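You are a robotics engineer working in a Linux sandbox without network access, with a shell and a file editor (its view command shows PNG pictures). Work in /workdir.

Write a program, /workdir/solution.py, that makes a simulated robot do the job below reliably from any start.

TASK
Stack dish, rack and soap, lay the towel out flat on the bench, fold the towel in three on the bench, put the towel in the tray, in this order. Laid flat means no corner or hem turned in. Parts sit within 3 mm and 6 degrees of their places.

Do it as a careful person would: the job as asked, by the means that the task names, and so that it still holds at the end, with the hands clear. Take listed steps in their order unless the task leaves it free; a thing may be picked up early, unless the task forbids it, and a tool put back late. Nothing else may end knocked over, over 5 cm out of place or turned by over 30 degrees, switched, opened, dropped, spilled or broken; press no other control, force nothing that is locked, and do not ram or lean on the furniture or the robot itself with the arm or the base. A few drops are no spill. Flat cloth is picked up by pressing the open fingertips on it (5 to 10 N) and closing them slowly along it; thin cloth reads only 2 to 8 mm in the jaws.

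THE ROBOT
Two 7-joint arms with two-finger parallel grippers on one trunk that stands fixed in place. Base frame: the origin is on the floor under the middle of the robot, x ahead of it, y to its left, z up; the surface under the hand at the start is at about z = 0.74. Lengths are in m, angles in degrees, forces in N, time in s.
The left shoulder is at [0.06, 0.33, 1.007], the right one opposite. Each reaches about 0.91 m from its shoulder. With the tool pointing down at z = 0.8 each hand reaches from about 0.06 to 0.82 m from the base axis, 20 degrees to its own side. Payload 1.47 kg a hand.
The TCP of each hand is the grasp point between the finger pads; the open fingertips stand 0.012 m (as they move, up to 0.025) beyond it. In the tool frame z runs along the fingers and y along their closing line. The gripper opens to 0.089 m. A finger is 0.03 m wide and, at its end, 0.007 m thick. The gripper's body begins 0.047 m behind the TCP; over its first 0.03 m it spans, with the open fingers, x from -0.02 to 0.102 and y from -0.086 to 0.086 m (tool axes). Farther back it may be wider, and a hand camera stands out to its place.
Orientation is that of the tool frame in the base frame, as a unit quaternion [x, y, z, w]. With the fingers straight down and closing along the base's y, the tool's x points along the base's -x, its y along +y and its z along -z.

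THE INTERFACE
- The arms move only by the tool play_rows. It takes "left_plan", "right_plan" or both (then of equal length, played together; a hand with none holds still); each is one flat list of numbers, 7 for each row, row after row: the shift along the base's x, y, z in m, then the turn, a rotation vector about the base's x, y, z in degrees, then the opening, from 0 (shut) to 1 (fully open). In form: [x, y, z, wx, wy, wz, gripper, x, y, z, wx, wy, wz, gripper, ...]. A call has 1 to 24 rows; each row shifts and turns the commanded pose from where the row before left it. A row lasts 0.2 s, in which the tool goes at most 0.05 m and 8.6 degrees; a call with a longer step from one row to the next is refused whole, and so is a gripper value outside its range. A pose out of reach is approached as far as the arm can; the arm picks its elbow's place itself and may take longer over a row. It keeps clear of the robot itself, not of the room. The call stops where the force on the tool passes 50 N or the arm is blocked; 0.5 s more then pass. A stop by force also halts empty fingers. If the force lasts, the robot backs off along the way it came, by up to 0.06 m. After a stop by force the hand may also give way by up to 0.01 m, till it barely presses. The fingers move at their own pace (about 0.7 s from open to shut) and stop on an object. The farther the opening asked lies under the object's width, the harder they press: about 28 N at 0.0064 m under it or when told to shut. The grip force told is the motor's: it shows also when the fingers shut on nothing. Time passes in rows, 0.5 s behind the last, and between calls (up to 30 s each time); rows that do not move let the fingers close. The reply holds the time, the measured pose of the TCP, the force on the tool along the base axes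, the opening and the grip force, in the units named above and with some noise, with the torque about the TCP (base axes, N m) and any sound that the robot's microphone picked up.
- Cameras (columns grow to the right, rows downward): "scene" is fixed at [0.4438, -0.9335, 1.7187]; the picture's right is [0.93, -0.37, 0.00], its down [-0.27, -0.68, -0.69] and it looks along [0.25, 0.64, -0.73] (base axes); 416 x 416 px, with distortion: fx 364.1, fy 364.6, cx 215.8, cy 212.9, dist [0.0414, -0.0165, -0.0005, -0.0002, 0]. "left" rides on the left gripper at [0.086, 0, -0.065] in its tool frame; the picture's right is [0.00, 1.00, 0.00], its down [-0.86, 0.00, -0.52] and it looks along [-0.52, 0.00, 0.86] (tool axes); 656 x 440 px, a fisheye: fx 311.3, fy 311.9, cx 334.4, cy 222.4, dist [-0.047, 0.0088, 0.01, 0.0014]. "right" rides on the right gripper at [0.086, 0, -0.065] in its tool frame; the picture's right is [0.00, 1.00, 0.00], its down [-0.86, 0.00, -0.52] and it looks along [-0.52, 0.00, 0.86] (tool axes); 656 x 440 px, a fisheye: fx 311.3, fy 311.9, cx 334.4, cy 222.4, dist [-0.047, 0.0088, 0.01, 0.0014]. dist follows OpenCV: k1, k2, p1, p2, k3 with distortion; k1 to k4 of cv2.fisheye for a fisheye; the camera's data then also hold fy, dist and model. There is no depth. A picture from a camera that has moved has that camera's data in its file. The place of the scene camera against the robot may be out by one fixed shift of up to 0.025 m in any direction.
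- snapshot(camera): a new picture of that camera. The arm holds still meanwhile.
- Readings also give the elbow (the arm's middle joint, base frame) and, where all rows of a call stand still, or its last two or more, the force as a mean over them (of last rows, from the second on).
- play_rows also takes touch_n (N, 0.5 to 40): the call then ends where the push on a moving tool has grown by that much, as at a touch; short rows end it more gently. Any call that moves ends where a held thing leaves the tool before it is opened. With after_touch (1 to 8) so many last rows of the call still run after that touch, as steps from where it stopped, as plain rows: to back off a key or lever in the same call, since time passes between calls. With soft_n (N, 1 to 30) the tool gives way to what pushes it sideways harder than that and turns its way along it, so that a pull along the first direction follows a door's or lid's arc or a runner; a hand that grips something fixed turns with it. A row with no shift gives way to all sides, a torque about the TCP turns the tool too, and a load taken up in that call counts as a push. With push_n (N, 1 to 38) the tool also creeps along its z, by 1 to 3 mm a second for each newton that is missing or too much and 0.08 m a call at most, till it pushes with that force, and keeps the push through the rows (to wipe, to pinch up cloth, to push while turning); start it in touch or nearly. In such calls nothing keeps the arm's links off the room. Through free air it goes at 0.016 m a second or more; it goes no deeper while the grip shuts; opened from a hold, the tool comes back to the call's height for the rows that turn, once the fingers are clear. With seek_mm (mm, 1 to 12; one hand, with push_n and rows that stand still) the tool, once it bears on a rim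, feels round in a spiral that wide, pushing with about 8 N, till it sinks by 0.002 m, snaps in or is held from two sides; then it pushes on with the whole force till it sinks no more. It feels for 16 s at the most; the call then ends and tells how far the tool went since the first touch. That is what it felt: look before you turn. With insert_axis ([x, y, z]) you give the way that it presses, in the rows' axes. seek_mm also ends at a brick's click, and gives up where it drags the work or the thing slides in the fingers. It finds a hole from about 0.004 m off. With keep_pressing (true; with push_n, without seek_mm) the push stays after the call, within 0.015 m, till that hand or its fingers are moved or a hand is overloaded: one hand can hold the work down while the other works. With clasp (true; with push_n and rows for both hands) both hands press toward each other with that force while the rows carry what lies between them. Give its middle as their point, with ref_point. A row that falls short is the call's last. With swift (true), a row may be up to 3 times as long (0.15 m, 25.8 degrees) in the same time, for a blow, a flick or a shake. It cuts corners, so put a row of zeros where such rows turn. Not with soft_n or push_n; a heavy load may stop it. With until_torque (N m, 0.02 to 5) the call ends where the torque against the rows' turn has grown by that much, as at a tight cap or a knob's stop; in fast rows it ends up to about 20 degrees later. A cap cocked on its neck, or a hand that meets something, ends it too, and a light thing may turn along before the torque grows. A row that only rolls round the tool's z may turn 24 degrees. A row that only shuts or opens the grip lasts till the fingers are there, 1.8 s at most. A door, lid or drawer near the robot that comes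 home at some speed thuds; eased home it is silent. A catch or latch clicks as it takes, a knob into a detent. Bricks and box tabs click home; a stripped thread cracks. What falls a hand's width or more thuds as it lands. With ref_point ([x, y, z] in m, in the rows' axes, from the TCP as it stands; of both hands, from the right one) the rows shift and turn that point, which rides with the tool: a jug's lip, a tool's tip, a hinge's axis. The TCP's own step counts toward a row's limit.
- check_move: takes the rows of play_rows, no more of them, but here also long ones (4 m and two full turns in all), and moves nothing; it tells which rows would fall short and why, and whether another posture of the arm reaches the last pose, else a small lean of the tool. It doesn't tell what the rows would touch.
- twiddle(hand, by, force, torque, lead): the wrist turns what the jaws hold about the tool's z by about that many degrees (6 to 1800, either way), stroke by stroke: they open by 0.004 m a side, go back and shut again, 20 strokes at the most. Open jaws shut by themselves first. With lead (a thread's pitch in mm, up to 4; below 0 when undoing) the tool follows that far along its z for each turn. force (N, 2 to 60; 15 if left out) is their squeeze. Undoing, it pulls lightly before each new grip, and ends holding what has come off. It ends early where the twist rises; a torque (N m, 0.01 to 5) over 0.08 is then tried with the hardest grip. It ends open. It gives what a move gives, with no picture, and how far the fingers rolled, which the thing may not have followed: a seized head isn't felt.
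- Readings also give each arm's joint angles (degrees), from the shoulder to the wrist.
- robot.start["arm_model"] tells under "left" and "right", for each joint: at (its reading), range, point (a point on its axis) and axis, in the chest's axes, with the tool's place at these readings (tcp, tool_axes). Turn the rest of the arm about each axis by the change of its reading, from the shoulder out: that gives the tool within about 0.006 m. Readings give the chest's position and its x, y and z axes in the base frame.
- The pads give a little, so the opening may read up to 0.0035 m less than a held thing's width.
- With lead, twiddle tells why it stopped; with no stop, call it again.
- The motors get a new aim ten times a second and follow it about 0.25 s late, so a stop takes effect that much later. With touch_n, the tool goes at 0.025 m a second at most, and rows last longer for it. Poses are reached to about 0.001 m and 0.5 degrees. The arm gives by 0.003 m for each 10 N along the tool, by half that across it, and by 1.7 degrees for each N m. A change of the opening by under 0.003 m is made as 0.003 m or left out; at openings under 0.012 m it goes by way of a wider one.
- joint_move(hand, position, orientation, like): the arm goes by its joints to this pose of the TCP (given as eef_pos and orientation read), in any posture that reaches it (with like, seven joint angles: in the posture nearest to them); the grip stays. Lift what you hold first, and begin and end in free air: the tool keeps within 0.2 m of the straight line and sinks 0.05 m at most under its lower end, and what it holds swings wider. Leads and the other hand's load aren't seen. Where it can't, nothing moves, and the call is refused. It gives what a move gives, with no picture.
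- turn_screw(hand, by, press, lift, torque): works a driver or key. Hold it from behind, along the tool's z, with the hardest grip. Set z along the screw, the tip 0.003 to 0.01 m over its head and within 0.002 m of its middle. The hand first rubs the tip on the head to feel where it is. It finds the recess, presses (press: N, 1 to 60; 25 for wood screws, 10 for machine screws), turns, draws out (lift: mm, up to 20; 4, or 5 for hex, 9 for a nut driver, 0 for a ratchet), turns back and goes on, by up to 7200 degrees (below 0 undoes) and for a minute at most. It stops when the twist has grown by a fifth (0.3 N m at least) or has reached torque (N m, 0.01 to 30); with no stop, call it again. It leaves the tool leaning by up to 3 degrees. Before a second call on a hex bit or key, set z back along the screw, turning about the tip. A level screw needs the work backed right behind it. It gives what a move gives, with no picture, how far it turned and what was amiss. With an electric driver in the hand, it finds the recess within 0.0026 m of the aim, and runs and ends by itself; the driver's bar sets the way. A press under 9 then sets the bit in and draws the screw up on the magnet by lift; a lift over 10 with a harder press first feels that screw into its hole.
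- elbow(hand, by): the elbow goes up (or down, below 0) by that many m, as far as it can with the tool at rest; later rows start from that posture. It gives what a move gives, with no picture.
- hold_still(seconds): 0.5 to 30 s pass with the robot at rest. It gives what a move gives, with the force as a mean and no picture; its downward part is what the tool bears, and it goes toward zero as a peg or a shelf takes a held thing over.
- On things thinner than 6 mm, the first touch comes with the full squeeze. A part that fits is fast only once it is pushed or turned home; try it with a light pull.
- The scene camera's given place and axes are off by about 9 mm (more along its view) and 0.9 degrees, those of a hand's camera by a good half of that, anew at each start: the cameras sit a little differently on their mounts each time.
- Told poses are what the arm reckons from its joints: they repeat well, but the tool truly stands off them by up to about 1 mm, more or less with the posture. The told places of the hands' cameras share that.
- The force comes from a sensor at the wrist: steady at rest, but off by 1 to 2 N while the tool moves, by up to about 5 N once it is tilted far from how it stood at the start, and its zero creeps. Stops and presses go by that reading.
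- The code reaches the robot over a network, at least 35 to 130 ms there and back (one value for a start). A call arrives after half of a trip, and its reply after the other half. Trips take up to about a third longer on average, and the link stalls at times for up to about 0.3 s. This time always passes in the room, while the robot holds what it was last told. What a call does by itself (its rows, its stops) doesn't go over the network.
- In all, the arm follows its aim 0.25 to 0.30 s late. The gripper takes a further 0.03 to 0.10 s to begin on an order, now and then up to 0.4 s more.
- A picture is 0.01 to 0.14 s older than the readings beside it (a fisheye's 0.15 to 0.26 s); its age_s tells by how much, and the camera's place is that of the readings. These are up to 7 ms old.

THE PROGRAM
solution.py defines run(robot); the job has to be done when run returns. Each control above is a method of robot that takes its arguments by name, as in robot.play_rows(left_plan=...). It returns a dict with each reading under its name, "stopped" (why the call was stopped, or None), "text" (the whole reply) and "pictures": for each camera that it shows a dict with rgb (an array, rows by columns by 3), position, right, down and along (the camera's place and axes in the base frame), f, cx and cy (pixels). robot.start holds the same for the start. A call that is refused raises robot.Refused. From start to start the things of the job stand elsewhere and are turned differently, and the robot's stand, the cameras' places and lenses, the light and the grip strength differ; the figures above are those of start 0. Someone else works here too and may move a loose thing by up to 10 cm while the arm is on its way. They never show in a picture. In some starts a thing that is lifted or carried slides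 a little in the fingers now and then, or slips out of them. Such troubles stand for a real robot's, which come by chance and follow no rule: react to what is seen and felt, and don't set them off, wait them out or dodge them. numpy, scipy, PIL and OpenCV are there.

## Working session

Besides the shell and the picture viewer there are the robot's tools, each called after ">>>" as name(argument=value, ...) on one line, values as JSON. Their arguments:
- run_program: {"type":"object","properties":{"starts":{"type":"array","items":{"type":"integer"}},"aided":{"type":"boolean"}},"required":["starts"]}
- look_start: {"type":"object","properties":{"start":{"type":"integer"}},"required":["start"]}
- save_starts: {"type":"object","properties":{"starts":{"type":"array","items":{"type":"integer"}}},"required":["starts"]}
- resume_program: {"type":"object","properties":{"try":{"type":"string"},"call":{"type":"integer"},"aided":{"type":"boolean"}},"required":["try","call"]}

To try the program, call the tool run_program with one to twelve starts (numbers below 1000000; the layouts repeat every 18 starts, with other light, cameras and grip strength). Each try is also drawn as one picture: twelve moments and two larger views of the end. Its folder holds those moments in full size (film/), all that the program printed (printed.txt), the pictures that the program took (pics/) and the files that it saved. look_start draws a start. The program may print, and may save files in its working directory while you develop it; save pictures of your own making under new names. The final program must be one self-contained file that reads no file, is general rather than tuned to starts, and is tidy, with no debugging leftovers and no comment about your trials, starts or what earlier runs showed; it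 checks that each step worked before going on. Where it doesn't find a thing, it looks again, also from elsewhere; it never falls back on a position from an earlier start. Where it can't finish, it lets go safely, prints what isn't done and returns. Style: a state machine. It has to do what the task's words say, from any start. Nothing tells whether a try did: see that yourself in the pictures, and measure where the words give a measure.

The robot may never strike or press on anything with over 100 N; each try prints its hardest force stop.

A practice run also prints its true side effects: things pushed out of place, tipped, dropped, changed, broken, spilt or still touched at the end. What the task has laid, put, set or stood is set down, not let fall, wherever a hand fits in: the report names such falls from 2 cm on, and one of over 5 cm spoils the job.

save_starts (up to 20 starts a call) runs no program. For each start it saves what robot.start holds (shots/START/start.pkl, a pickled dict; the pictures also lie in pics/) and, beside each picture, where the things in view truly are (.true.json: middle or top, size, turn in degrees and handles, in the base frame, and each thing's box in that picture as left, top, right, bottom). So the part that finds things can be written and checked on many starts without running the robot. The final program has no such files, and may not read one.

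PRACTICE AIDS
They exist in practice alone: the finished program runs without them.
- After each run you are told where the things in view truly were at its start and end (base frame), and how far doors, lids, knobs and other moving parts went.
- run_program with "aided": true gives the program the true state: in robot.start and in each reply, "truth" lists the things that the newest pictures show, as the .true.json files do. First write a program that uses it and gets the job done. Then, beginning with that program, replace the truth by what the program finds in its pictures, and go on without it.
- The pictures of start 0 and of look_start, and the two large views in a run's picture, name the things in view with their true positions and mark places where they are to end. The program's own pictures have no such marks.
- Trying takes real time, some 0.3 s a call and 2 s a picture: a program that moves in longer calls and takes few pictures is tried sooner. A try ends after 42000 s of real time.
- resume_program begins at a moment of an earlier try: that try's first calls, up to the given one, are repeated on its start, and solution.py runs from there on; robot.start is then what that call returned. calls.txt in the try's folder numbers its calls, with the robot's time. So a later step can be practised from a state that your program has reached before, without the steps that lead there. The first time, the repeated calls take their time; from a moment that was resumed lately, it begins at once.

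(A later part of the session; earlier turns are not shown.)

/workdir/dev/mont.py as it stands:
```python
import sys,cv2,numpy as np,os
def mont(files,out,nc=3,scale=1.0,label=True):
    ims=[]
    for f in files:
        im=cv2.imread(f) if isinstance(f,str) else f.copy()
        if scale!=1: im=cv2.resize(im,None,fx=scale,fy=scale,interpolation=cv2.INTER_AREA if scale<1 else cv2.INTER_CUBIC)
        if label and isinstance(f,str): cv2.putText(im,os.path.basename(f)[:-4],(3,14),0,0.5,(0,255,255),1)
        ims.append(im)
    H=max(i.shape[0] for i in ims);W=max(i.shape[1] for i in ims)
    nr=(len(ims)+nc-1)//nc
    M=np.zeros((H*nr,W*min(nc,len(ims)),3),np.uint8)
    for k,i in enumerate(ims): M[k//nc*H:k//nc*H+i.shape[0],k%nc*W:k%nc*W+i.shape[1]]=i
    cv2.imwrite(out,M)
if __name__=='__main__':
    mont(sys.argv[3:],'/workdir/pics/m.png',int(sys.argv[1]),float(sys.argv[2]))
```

View /workdir/pics/m.png

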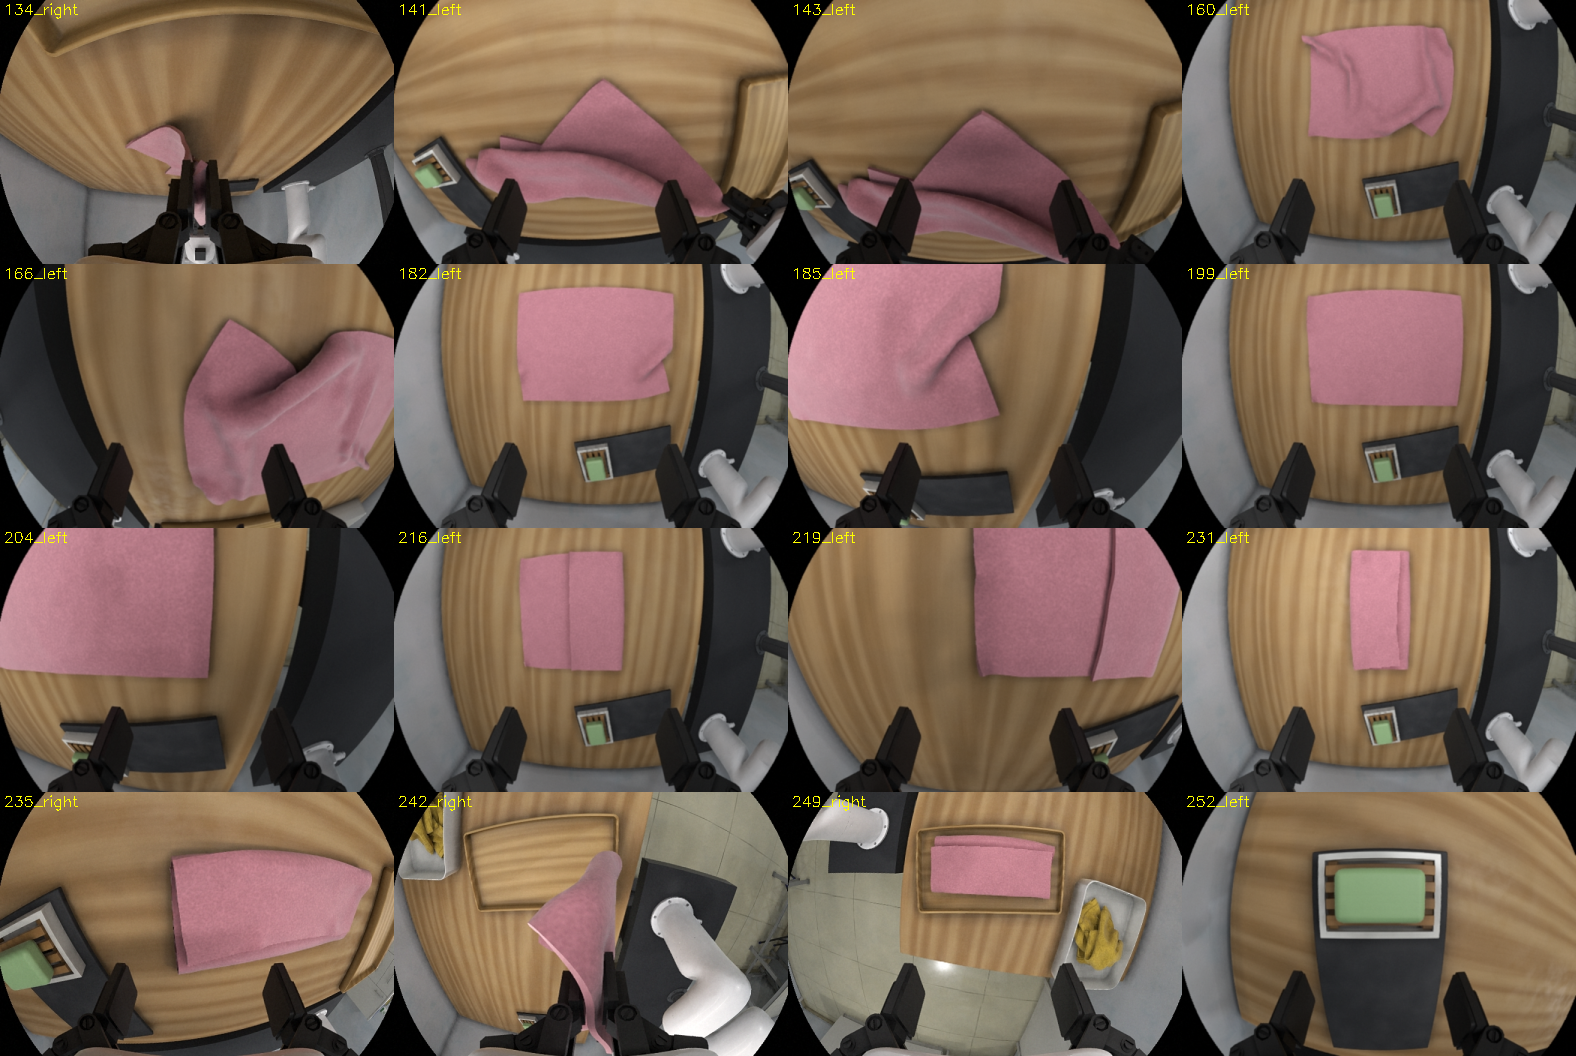

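```bash
cd /workdir && cat > dev/chk.py <<'EOF'
import sys,glob,cv2,numpy as np
run=sys.argv[1]; rows=[]
for s in sys.argv[2:]:
    f=sorted(glob.glob(f'runs/{run}_start{s}/pics/*.png'))
    row=[]
    for i in (-9,-7,-5,-2,-1):
        im=cv2.imread(f[i])[0:290,150:520].copy()
        im=cv2.resize(im,None,fx=.85,fy=.85,interpolation=cv2.INTER_AREA)
        cv2.putText(im,s+' '+f[i].split('/')[-1][:-4],(3,14),0,0.5,(0,255,255),1)
        row.append(im)
    rows.append(np.hstack(row))
cv2.imwrite('pics/m.png',np.vstack(rows))
EOF
python3 dev/chk.py 042 54 55 56 57 58 59
```

```text
(no output)
```

View /workdir/pics/m.png

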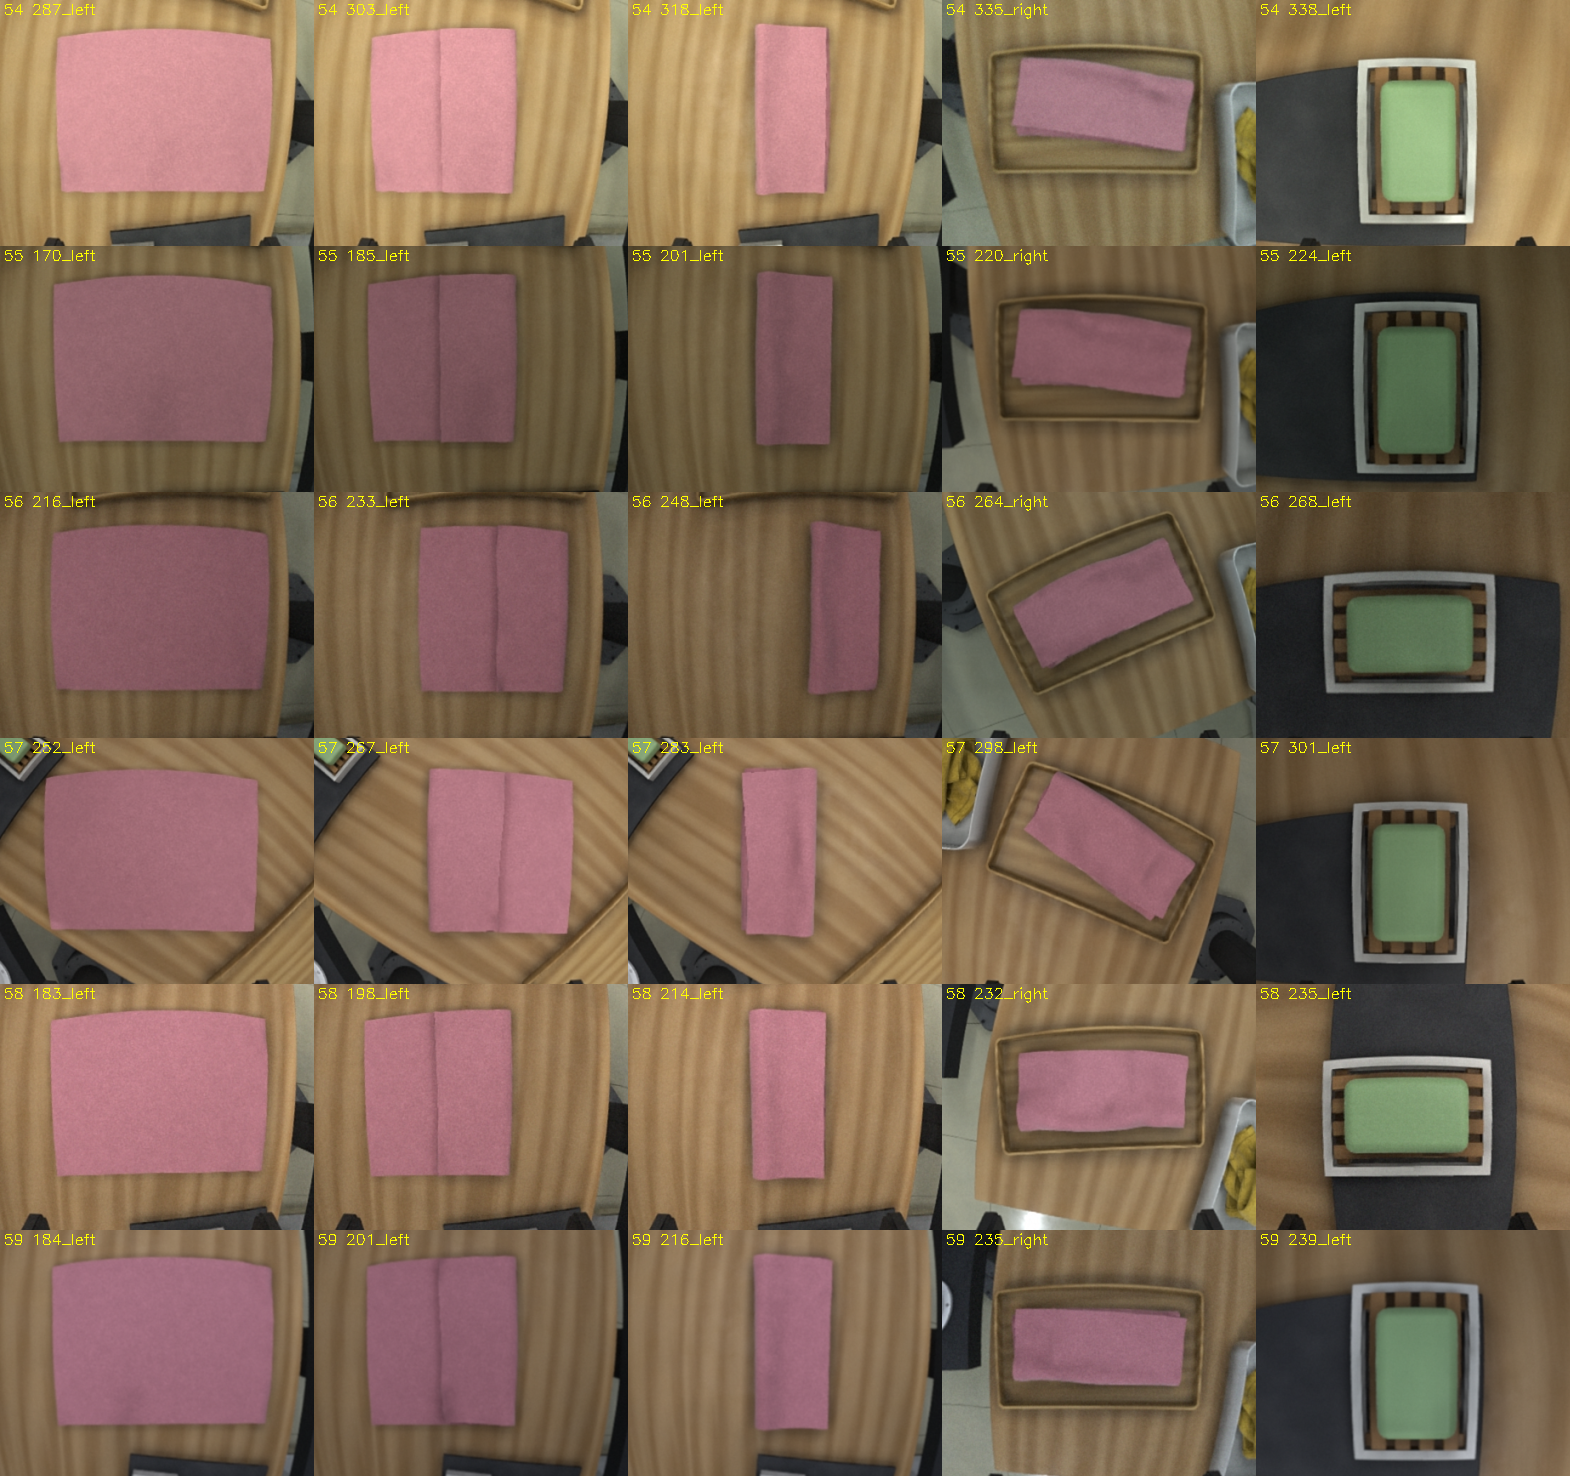

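```bash
cd /workdir && python3 dev/chk.py 042 60 61 63 64 65
```

```text
(no output)
```

View /workdir/pics/m.png

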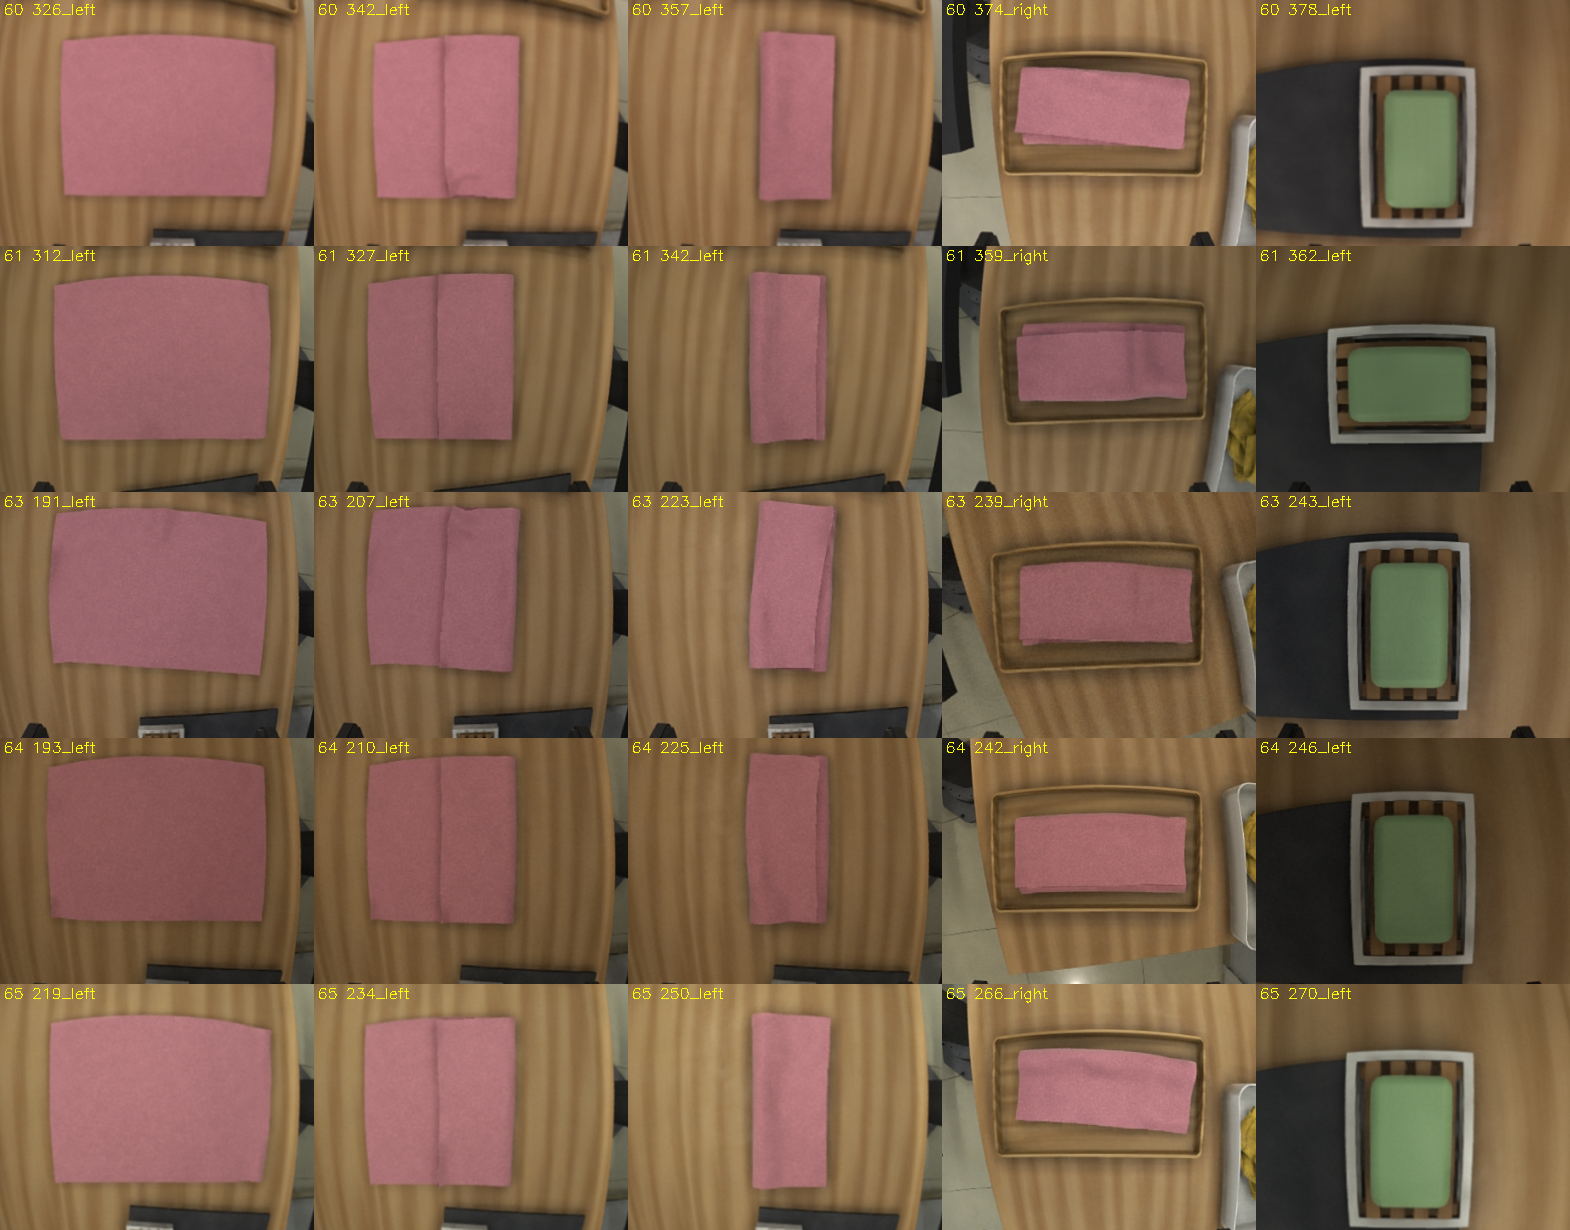

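>>> run_program(starts=[66,67,68,69,70,71,72,73,74,75,76,77], aided=false)

```text
start 66: the program ran to its end; ended at 410 s after 195 calls; force stops 0; side effects: none; picture: runs/043_start66/film.png
truly, at the start (base frame, m): white soap dish middle [0.602, 0.281, 0.762], turned 72.0 degrees; slatted soap rack middle [0.443, 0.323, 0.762], turned -78.0 degrees; green soap middle [0.348, 0.292, 0.765], turned -103.0 degrees; towel middle [0.433, -0.014, 0.766], its own corners [[0.418, -0.109, 0.743], [0.492, -0.032, 0.744], [0.506, 0.105, 0.743], [0.411, -0.082, 0.798]], 20% lying open; bench top [0.638, -0.116, 0.74], turned -96.0 degrees; tray inside top [0.452, -0.358, 0.745], turned -103.0 degrees; small black work board middle [0.451, 0.275, 0.746], turned -99.0 degrees; tray middle [0.452, -0.358, 0.754], turned -103.0 degrees
truly, at the end (base frame, m): white soap dish middle [0.553, 0.272, 0.763], turned 81.0 degrees; slatted soap rack middle [0.553, 0.273, 0.768], turned -99.0 degrees; green soap middle [0.553, 0.27, 0.789], turned -100.0 degrees; towel middle [0.459, -0.348, 0.755], its own corners [[0.573, -0.454, 0.753], [0.298, -0.35, 0.762], [0.335, -0.251, 0.766], [0.606, -0.357, 0.766]], 34% lying open; bench top [0.638, -0.116, 0.74], turned -96.0 degrees; tray inside top [0.452, -0.358, 0.745], turned -103.0 degrees; small black work board middle [0.451, 0.275, 0.746], turned -99.0 degrees; tray middle [0.452, -0.358, 0.754], turned -103.0 degrees
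Done.

start 67: the program ran to its end; ended at 417 s after 200 calls; force stops 0; side effects: none; picture: runs/043_start67/film.png
truly, at the start (base frame, m): white soap dish middle [0.587, 0.408, 0.763], turned 95.0 degrees; slatted soap rack middle [0.459, 0.256, 0.756], turned -82.0 degrees; green soap middle [0.374, 0.354, 0.765], turned 42.0 degrees; towel middle [0.551, 0.037, 0.767], its own corners [[0.547, -0.051, 0.743], [0.617, 0.029, 0.744], [0.614, 0.137, 0.743], [0.525, -0.043, 0.791]], 20% lying open; bench top [0.719, 0.005, 0.74], turned -84.0 degrees; tray inside top [0.596, -0.314, 0.745], turned -89.0 degrees; small black work board middle [0.46, 0.338, 0.746], turned -84.0 degrees; tray middle [0.596, -0.314, 0.754], turned -89.0 degrees
truly, at the end (base frame, m): white soap dish middle [0.556, 0.364, 0.763], turned 97.0 degrees; slatted soap rack middle [0.556, 0.364, 0.768], turned -84.0 degrees; green soap middle [0.556, 0.364, 0.789], turned 97.0 degrees; towel middle [0.603, -0.298, 0.756], its own corners [[0.736, -0.377, 0.768], [0.449, -0.331, 0.771], [0.47, -0.228, 0.769], [0.755, -0.27, 0.768]], 32% lying open; bench top [0.719, 0.005, 0.74], turned -84.0 degrees; tray inside top [0.596, -0.314, 0.745], turned -89.0 degrees; small black work board middle [0.46, 0.338, 0.746], turned -84.0 degrees; tray middle [0.596, -0.314, 0.754], turned -89.0 degrees
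set_soap: the soap has been moved
Done.

start 68: the program ran to its end; ended at 422 s after 209 calls; force stops 0; side effects: none; picture: runs/043_start68/film.png
truly, at the start (base frame, m): white soap dish middle [0.57, 0.221, 0.763], turned 84.0 degrees; slatted soap rack middle [0.452, 0.28, 0.762], turned -83.0 degrees; green soap middle [0.362, 0.209, 0.765], turned -25.0 degrees; towel middle [0.566, -0.028, 0.765], its own corners [[0.553, -0.131, 0.743], [0.63, -0.045, 0.743], [0.64, 0.073, 0.743], [0.526, -0.098, 0.783]], 21% lying open; bench top [0.71, -0.047, 0.74], turned -87.0 degrees; tray inside top [0.551, -0.361, 0.745], turned -80.0 degrees; small black work board middle [0.464, 0.281, 0.746], turned -85.0 degrees; tray middle [0.551, -0.361, 0.754], turned -80.0 degrees
truly, at the end (base frame, m): white soap dish middle [0.563, 0.293, 0.763], turned 96.0 degrees; slatted soap rack middle [0.563, 0.293, 0.768], turned -85.0 degrees; green soap middle [0.565, 0.293, 0.789], turned -85.0 degrees; towel middle [0.537, -0.359, 0.756], its own corners [[0.402, -0.421, 0.77], [0.687, -0.395, 0.757], [0.674, -0.279, 0.77], [0.383, -0.317, 0.761]], 32% lying open; bench top [0.71, -0.047, 0.74], turned -87.0 degrees; tray inside top [0.551, -0.361, 0.745], turned -80.0 degrees; small black work board middle [0.464, 0.281, 0.746], turned -85.0 degrees; tray middle [0.551, -0.361, 0.754], turned -80.0 degrees
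set_dish: a move was stopped: stopped in row 8 (left hand): the held thing left the tool; the commanded pose is now the measured one
Done.

start 69: the program ran to its end; ended at 718 s after 343 calls; force stops 0; side effects: none; picture: runs/043_start69/film.png
truly, at the start (base frame, m): white soap dish middle [0.614, 0.096, 0.763], turned -144.0 degrees; slatted soap rack middle [0.488, 0.168, 0.756], turned 77.0 degrees; green soap middle [0.388, 0.192, 0.765], turned 67.0 degrees; towel middle [0.45, -0.067, 0.767], its own corners [[0.429, -0.155, 0.743], [0.51, -0.088, 0.743], [0.531, 0.025, 0.743], [0.418, -0.137, 0.796]], 20% lying open; bench top [0.655, -0.194, 0.74], turned -99.0 degrees; tray inside top [0.443, -0.53, 0.745], turned -103.0 degrees; small black work board middle [0.522, 0.202, 0.746], turned -107.0 degrees; tray middle [0.443, -0.53, 0.754], turned -103.0 degrees
truly, at the end (base frame, m): white soap dish middle [0.613, 0.192, 0.763], turned -107.0 degrees; slatted soap rack middle [0.613, 0.193, 0.768], turned 73.0 degrees; green soap middle [0.614, 0.192, 0.789], turned 73.0 degrees; towel middle [0.448, -0.526, 0.756], its own corners [[0.327, -0.44, 0.767], [0.597, -0.517, 0.753], [0.574, -0.623, 0.763], [0.293, -0.546, 0.764]], 33% lying open; bench top [0.655, -0.194, 0.74], turned -99.0 degrees; tray inside top [0.443, -0.53, 0.745], turned -103.0 degrees; small black work board middle [0.522, 0.202, 0.746], turned -107.0 degrees; tray middle [0.443, -0.53, 0.754], turned -103.0 degrees
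take_lowest_tip: no corner comes to hang lowest
Done.

start 70: the program ran to its end; ended at 414 s after 197 calls; force stops 0; side effects: none; picture: runs/043_start70/film.png
truly, at the start (base frame, m): white soap dish middle [0.553, 0.39, 0.763], turned -33.0 degrees; slatted soap rack middle [0.451, 0.29, 0.762], turned 99.0 degrees; green soap middle [0.353, 0.304, 0.765], turned -44.0 degrees; towel middle [0.457, 0.017, 0.765], its own corners [[0.46, -0.077, 0.743], [0.519, 0.008, 0.743], [0.506, 0.13, 0.743], [0.421, -0.049, 0.786]], 20% lying open; bench top [0.667, -0.029, 0.74], turned -91.0 degrees; tray inside top [0.475, -0.307, 0.745], turned -99.0 degrees; small black work board middle [0.455, 0.308, 0.746], turned -74.0 degrees; tray middle [0.475, -0.307, 0.754], turned -99.0 degrees
truly, at the end (base frame, m): white soap dish middle [0.549, 0.35, 0.763], turned -74.0 degrees; slatted soap rack middle [0.548, 0.349, 0.768], turned 106.0 degrees; green soap middle [0.548, 0.35, 0.789], turned -74.0 degrees; towel middle [0.483, -0.294, 0.756], its own corners [[0.602, -0.395, 0.755], [0.326, -0.313, 0.764], [0.354, -0.21, 0.769], [0.629, -0.293, 0.771]], 32% lying open; bench top [0.667, -0.029, 0.74], turned -91.0 degrees; tray inside top [0.475, -0.307, 0.745], turned -99.0 degrees; small black work board middle [0.455, 0.308, 0.746], turned -74.0 degrees; tray middle [0.475, -0.307, 0.754], turned -99.0 degrees
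Done.

start 71: the program ran to its end; ended at 452 s after 224 calls; force stops 0; side effects: none; picture: runs/043_start71/film.png
truly, at the start (base frame, m): white soap dish middle [0.546, 0.438, 0.763], turned -106.0 degrees; slatted soap rack middle [0.419, 0.416, 0.756], turned -82.0 degrees; green soap middle [0.352, 0.256, 0.762], turned -104.0 degrees; towel middle [0.47, -0.041, 0.766], its own corners [[0.483, -0.135, 0.743], [0.53, -0.038, 0.743], [0.51, 0.083, 0.743], [0.44, -0.132, 0.776]], 20% lying open; bench top [0.684, 0.023, 0.74], turned -81.0 degrees; tray inside top [0.552, -0.337, 0.745], turned -89.0 degrees; small black work board middle [0.449, 0.358, 0.746], turned -82.0 degrees; tray middle [0.552, -0.337, 0.754], turned -89.0 degrees
truly, at the end (base frame, m): white soap dish middle [0.535, 0.386, 0.763], turned -81.0 degrees; slatted soap rack middle [0.535, 0.387, 0.768], turned -82.0 degrees; green soap middle [0.535, 0.385, 0.789], turned -81.0 degrees; towel middle [0.555, -0.319, 0.757], its own corners [[0.692, -0.395, 0.763], [0.411, -0.361, 0.761], [0.42, -0.253, 0.768], [0.696, -0.283, 0.753]], 32% lying open; bench top [0.684, 0.023, 0.74], turned -81.0 degrees; tray inside top [0.552, -0.337, 0.745], turned -89.0 degrees; small black work board middle [0.449, 0.358, 0.746], turned -82.0 degrees; tray middle [0.552, -0.337, 0.754], turned -89.0 degrees
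set_rack: a move was stopped: stopped in row 9 (left hand): the held thing left the tool; the commanded pose is now the measured one
Done.

start 72: the program ran to its end; ended at 421 s after 210 calls; force stops 0; side effects: none; picture: runs/043_start72/film.png
truly, at the start (base frame, m): white soap dish middle [0.648, 0.344, 0.762], turned 146.0 degrees; slatted soap rack middle [0.499, 0.274, 0.762], turned -81.0 degrees; green soap middle [0.407, 0.263, 0.765], turned -87.0 degrees; towel middle [0.526, 0.056, 0.764], its own corners [[0.499, -0.046, 0.743], [0.585, 0.03, 0.743], [0.617, 0.137, 0.743], [0.449, 0.002, 0.772]], 21% lying open; bench top [0.699, -0.065, 0.74], turned -94.0 degrees; tray inside top [0.519, -0.361, 0.745], turned -104.0 degrees; small black work board middle [0.511, 0.275, 0.746], turned -83.0 degrees; tray middle [0.519, -0.361, 0.754], turned -104.0 degrees
truly, at the end (base frame, m): white soap dish middle [0.608, 0.305, 0.763], turned 97.0 degrees; slatted soap rack middle [0.608, 0.305, 0.768], turned -83.0 degrees; green soap middle [0.609, 0.305, 0.789], turned -83.0 degrees; towel middle [0.536, -0.353, 0.755], its own corners [[0.648, -0.464, 0.757], [0.375, -0.361, 0.758], [0.412, -0.265, 0.764], [0.684, -0.369, 0.768]], 33% lying open; bench top [0.699, -0.065, 0.74], turned -94.0 degrees; tray inside top [0.519, -0.361, 0.745], turned -104.0 degrees; small black work board middle [0.511, 0.275, 0.746], turned -83.0 degrees; tray middle [0.519, -0.361, 0.754], turned -104.0 degrees
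carry: the towel has been moved
Done.

start 73: the program ran to its end; ended at 465 s after 230 calls; force stops 0; side effects: none; picture: runs/043_start73/film.png
truly, at the start (base frame, m): white soap dish middle [0.473, 0.37, 0.763], turned -91.0 degrees; slatted soap rack middle [0.371, 0.372, 0.762], turned -89.0 degrees; green soap middle [0.273, 0.317, 0.765], turned -173.0 degrees; towel middle [0.47, 0.044, 0.764], its own corners [[0.491, -0.057, 0.743], [0.532, 0.046, 0.743], [0.497, 0.182, 0.743], [0.455, -0.027, 0.8]], 22% lying open; bench top [0.637, 0.022, 0.74], turned -87.0 degrees; tray inside top [0.487, -0.32, 0.745], turned -95.0 degrees; small black work board middle [0.383, 0.371, 0.746], turned -91.0 degrees; tray middle [0.487, -0.32, 0.754], turned -95.0 degrees
truly, at the end (base frame, m): white soap dish middle [0.473, 0.37, 0.763], turned -91.0 degrees; slatted soap rack middle [0.474, 0.371, 0.768], turned -91.0 degrees; green soap middle [0.474, 0.37, 0.789], turned -90.0 degrees; towel middle [0.501, -0.318, 0.755], its own corners [[0.626, -0.406, 0.76], [0.34, -0.337, 0.761], [0.368, -0.235, 0.757], [0.647, -0.301, 0.771]], 34% lying open; bench top [0.637, 0.022, 0.74], turned -87.0 degrees; tray inside top [0.487, -0.32, 0.745], turned -95.0 degrees; small black work board middle [0.383, 0.371, 0.746], turned -91.0 degrees; tray middle [0.487, -0.32, 0.754], turned -95.0 degrees
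set_rack: a move was stopped: stopped in row 6 (left hand): the held thing left the tool; the commanded pose is now the measured one
set_soap: the soap does not sit in its place
Done.

start 74: the program ran to its end; ended at 428 s after 195 calls; force stops 0; side effects: none; picture: runs/043_start74/film.png
truly, at the start (base frame, m): white soap dish middle [0.583, 0.5, 0.762], turned -2.0 degrees; slatted soap rack middle [0.602, 0.347, 0.756], turned 103.0 degrees; green soap middle [0.411, 0.318, 0.765], turned 172.0 degrees; towel middle [0.575, 0.139, 0.767], its own corners [[0.577, 0.049, 0.743], [0.642, 0.133, 0.743], [0.635, 0.26, 0.743], [0.564, 0.068, 0.788]], 20% lying open; bench top [0.749, 0.095, 0.74], turned -78.0 degrees; tray inside top [0.637, -0.241, 0.745], turned -76.0 degrees; small black work board middle [0.462, 0.394, 0.746], turned -78.0 degrees; tray middle [0.637, -0.241, 0.754], turned -76.0 degrees
truly, at the end (base frame, m): white soap dish middle [0.456, 0.425, 0.763], turned 12.0 degrees; slatted soap rack middle [0.457, 0.426, 0.768], turned 12.0 degrees; green soap middle [0.458, 0.426, 0.789], turned -168.0 degrees; towel middle [0.65, -0.248, 0.756], its own corners [[0.492, -0.209, 0.762], [0.778, -0.155, 0.756], [0.799, -0.262, 0.769], [0.52, -0.312, 0.767]], 32% lying open; bench top [0.749, 0.095, 0.74], turned -78.0 degrees; tray inside top [0.637, -0.241, 0.745], turned -76.0 degrees; small black work board middle [0.462, 0.394, 0.746], turned -78.0 degrees; tray middle [0.637, -0.241, 0.754], turned -76.0 degrees
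Done.

start 75: the program ran to its end; ended at 900 s after 402 calls; force stops 0; side effects: none; picture: runs/043_start75/film.png
truly, at the start (base frame, m): white soap dish middle [0.394, 0.759, 0.763], turned -102.0 degrees; slatted soap rack middle [0.3, 0.663, 0.762], turned -66.0 degrees; green soap middle [0.214, 0.61, 0.765], turned 109.0 degrees; towel middle [0.562, 0.38, 0.765], its own corners [[0.591, 0.294, 0.743], [0.626, 0.394, 0.743], [0.591, 0.499, 0.743], [0.537, 0.304, 0.786]], 20% lying open; bench top [0.689, 0.444, 0.74], turned -59.0 degrees; tray inside top [0.718, 0.084, 0.745], turned -71.0 degrees; small black work board middle [0.311, 0.667, 0.746], turned -68.0 degrees; tray middle [0.718, 0.084, 0.754], turned -71.0 degrees
truly, at the end (base frame, m): white soap dish middle [0.398, 0.723, 0.763], turned -67.0 degrees; slatted soap rack middle [0.399, 0.723, 0.768], turned -67.0 degrees; green soap middle [0.398, 0.723, 0.789], turned 113.0 degrees; towel middle [0.715, 0.071, 0.754], its own corners [[0.563, 0.1, 0.768], [0.852, 0.144, 0.767], [0.867, 0.037, 0.76], [0.583, -0.006, 0.755]], 34% lying open; bench top [0.689, 0.444, 0.74], turned -59.0 degrees; tray inside top [0.718, 0.084, 0.745], turned -71.0 degrees; small black work board middle [0.311, 0.667, 0.746], turned -68.0 degrees
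set_soap: a move was stopped: stopped in row 6 (left hand): the held thing left the tool; the commanded pose is now the measured one
take_corners: no corner trails clearly
take_lowest_tip: no tip of the towel shows
take_corners: no corner trails clearly
Done.

start 76: the program ran to its end; ended at 426 s after 200 calls; force stops 0; side effects: none; picture: runs/043_start76/film.png
truly, at the start (base frame, m): white soap dish middle [0.567, 0.298, 0.763], turned -174.0 degrees; slatted soap rack middle [0.556, 0.164, 0.756], turned -94.0 degrees; green soap middle [0.344, 0.207, 0.765], turned -88.0 degrees; towel middle [0.455, -0.039, 0.764], its own corners [[0.434, -0.144, 0.743], [0.516, -0.063, 0.743], [0.536, 0.065, 0.743], [0.388, -0.096, 0.771]], 21% lying open; bench top [0.668, -0.126, 0.74], turned -92.0 degrees; tray inside top [0.481, -0.457, 0.745], turned -79.0 degrees; small black work board middle [0.448, 0.218, 0.746], turned -84.0 degrees; tray middle [0.481, -0.457, 0.754], turned -79.0 degrees
truly, at the end (base frame, m): white soap dish middle [0.436, 0.232, 0.763], turned -84.0 degrees; slatted soap rack middle [0.436, 0.232, 0.768], turned -83.0 degrees; green soap middle [0.436, 0.231, 0.789], turned -84.0 degrees; towel middle [0.495, -0.466, 0.755], its own corners [[0.364, -0.534, 0.767], [0.647, -0.467, 0.769], [0.621, -0.372, 0.755], [0.338, -0.445, 0.772]], 33% lying open; bench top [0.668, -0.126, 0.74], turned -92.0 degrees; tray inside top [0.481, -0.457, 0.745], turned -79.0 degrees; small black work board middle [0.448, 0.218, 0.746], turned -84.0 degrees; tray middle [0.481, -0.457, 0.754], turned -79.0 degrees
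Done.

start 77: the program ran to its end; ended at 438 s after 212 calls; force stops 0; side effects: none; picture: runs/043_start77/film.png
truly, at the start (base frame, m): white soap dish middle [0.534, 0.354, 0.762], turned 53.0 degrees; slatted soap rack middle [0.386, 0.231, 0.756], turned -101.0 degrees; green soap middle [0.309, 0.297, 0.765], turned -101.0 degrees; towel middle [0.371, -0.081, 0.759], its own corners [[0.384, -0.185, 0.743], [0.444, -0.097, 0.743], [0.434, 0.01, 0.746], [0.219, -0.088, 0.743]], 32% lying open; bench top [0.615, -0.083, 0.74], turned -91.0 degrees; tray inside top [0.415, -0.415, 0.745], turned -87.0 degrees; small black work board middle [0.413, 0.285, 0.746], turned -97.0 degrees; tray middle [0.415, -0.415, 0.754], turned -87.0 degrees
truly, at the end (base frame, m): white soap dish middle [0.502, 0.292, 0.763], turned 84.0 degrees; slatted soap rack middle [0.503, 0.292, 0.768], turned -95.0 degrees; green soap middle [0.503, 0.292, 0.789], turned -95.0 degrees; towel middle [0.405, -0.421, 0.756], its own corners [[0.259, -0.357, 0.759], [0.554, -0.356, 0.761], [0.553, -0.465, 0.769], [0.263, -0.467, 0.768]], 32% lying open; bench top [0.615, -0.083, 0.74], turned -91.0 degrees; tray inside top [0.415, -0.415, 0.745], turned -87.0 degrees; small black work board middle [0.413, 0.285, 0.746], turned -97.0 degrees; tray middle [0.415, -0.415, 0.754], turned -87.0 degrees
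Done.
```

```bash
cd /workdir && python3 dev/chk.py 043 66 67 68 69 70 71 && cp pics/m.png pics/m1.png && python3 dev/chk.py 043 73 74 75 76 77 && cp pics/m.png pics/m2.png && python3 dev/mont.py 4 0.6 $(ls runs/043_start72/pics/*.png | tail -12) && sed -n 1,40p solution.py
```

```text
"""Stacks dish, rack and soap, lays the towel flat, folds it in three and puts it in the tray.

`Job`, at the end of this file, is the state machine. Everything is found in the pictures of the hand cameras;
each step is looked at before the next one begins, and is repeated if it did not work.
Lengths are in m and angles in degrees, in the robot's base frame.
"""

import itertools

import cv2
import numpy as np
from scipy import ndimage, optimize
from scipy.spatial.transform import Rotation

HANDS = ("left", "right")
OTHER = {"left": "right", "right": "left"}
SIDE = {"left": 1.0, "right": -1.0}
FULL_OPENING = 0.0888
SHUT_TIP = 0.025
CAMERA_IN_TOOL = np.array([0.086, 0.0, -0.065])
BENCH_Z = 0.74
SAFE_GAP = 0.025


class Trouble(Exception):
    """A step did not work out."""


# ---------------------------------------------------------------- geometry

def unit(v):
    v = np.asarray(v, float)
    return v / np.maximum(np.linalg.norm(v, axis=-1, keepdims=True), 1e-12)


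def length(v):
    return np.linalg.norm(v, axis=-1)


def heading(deg):
```

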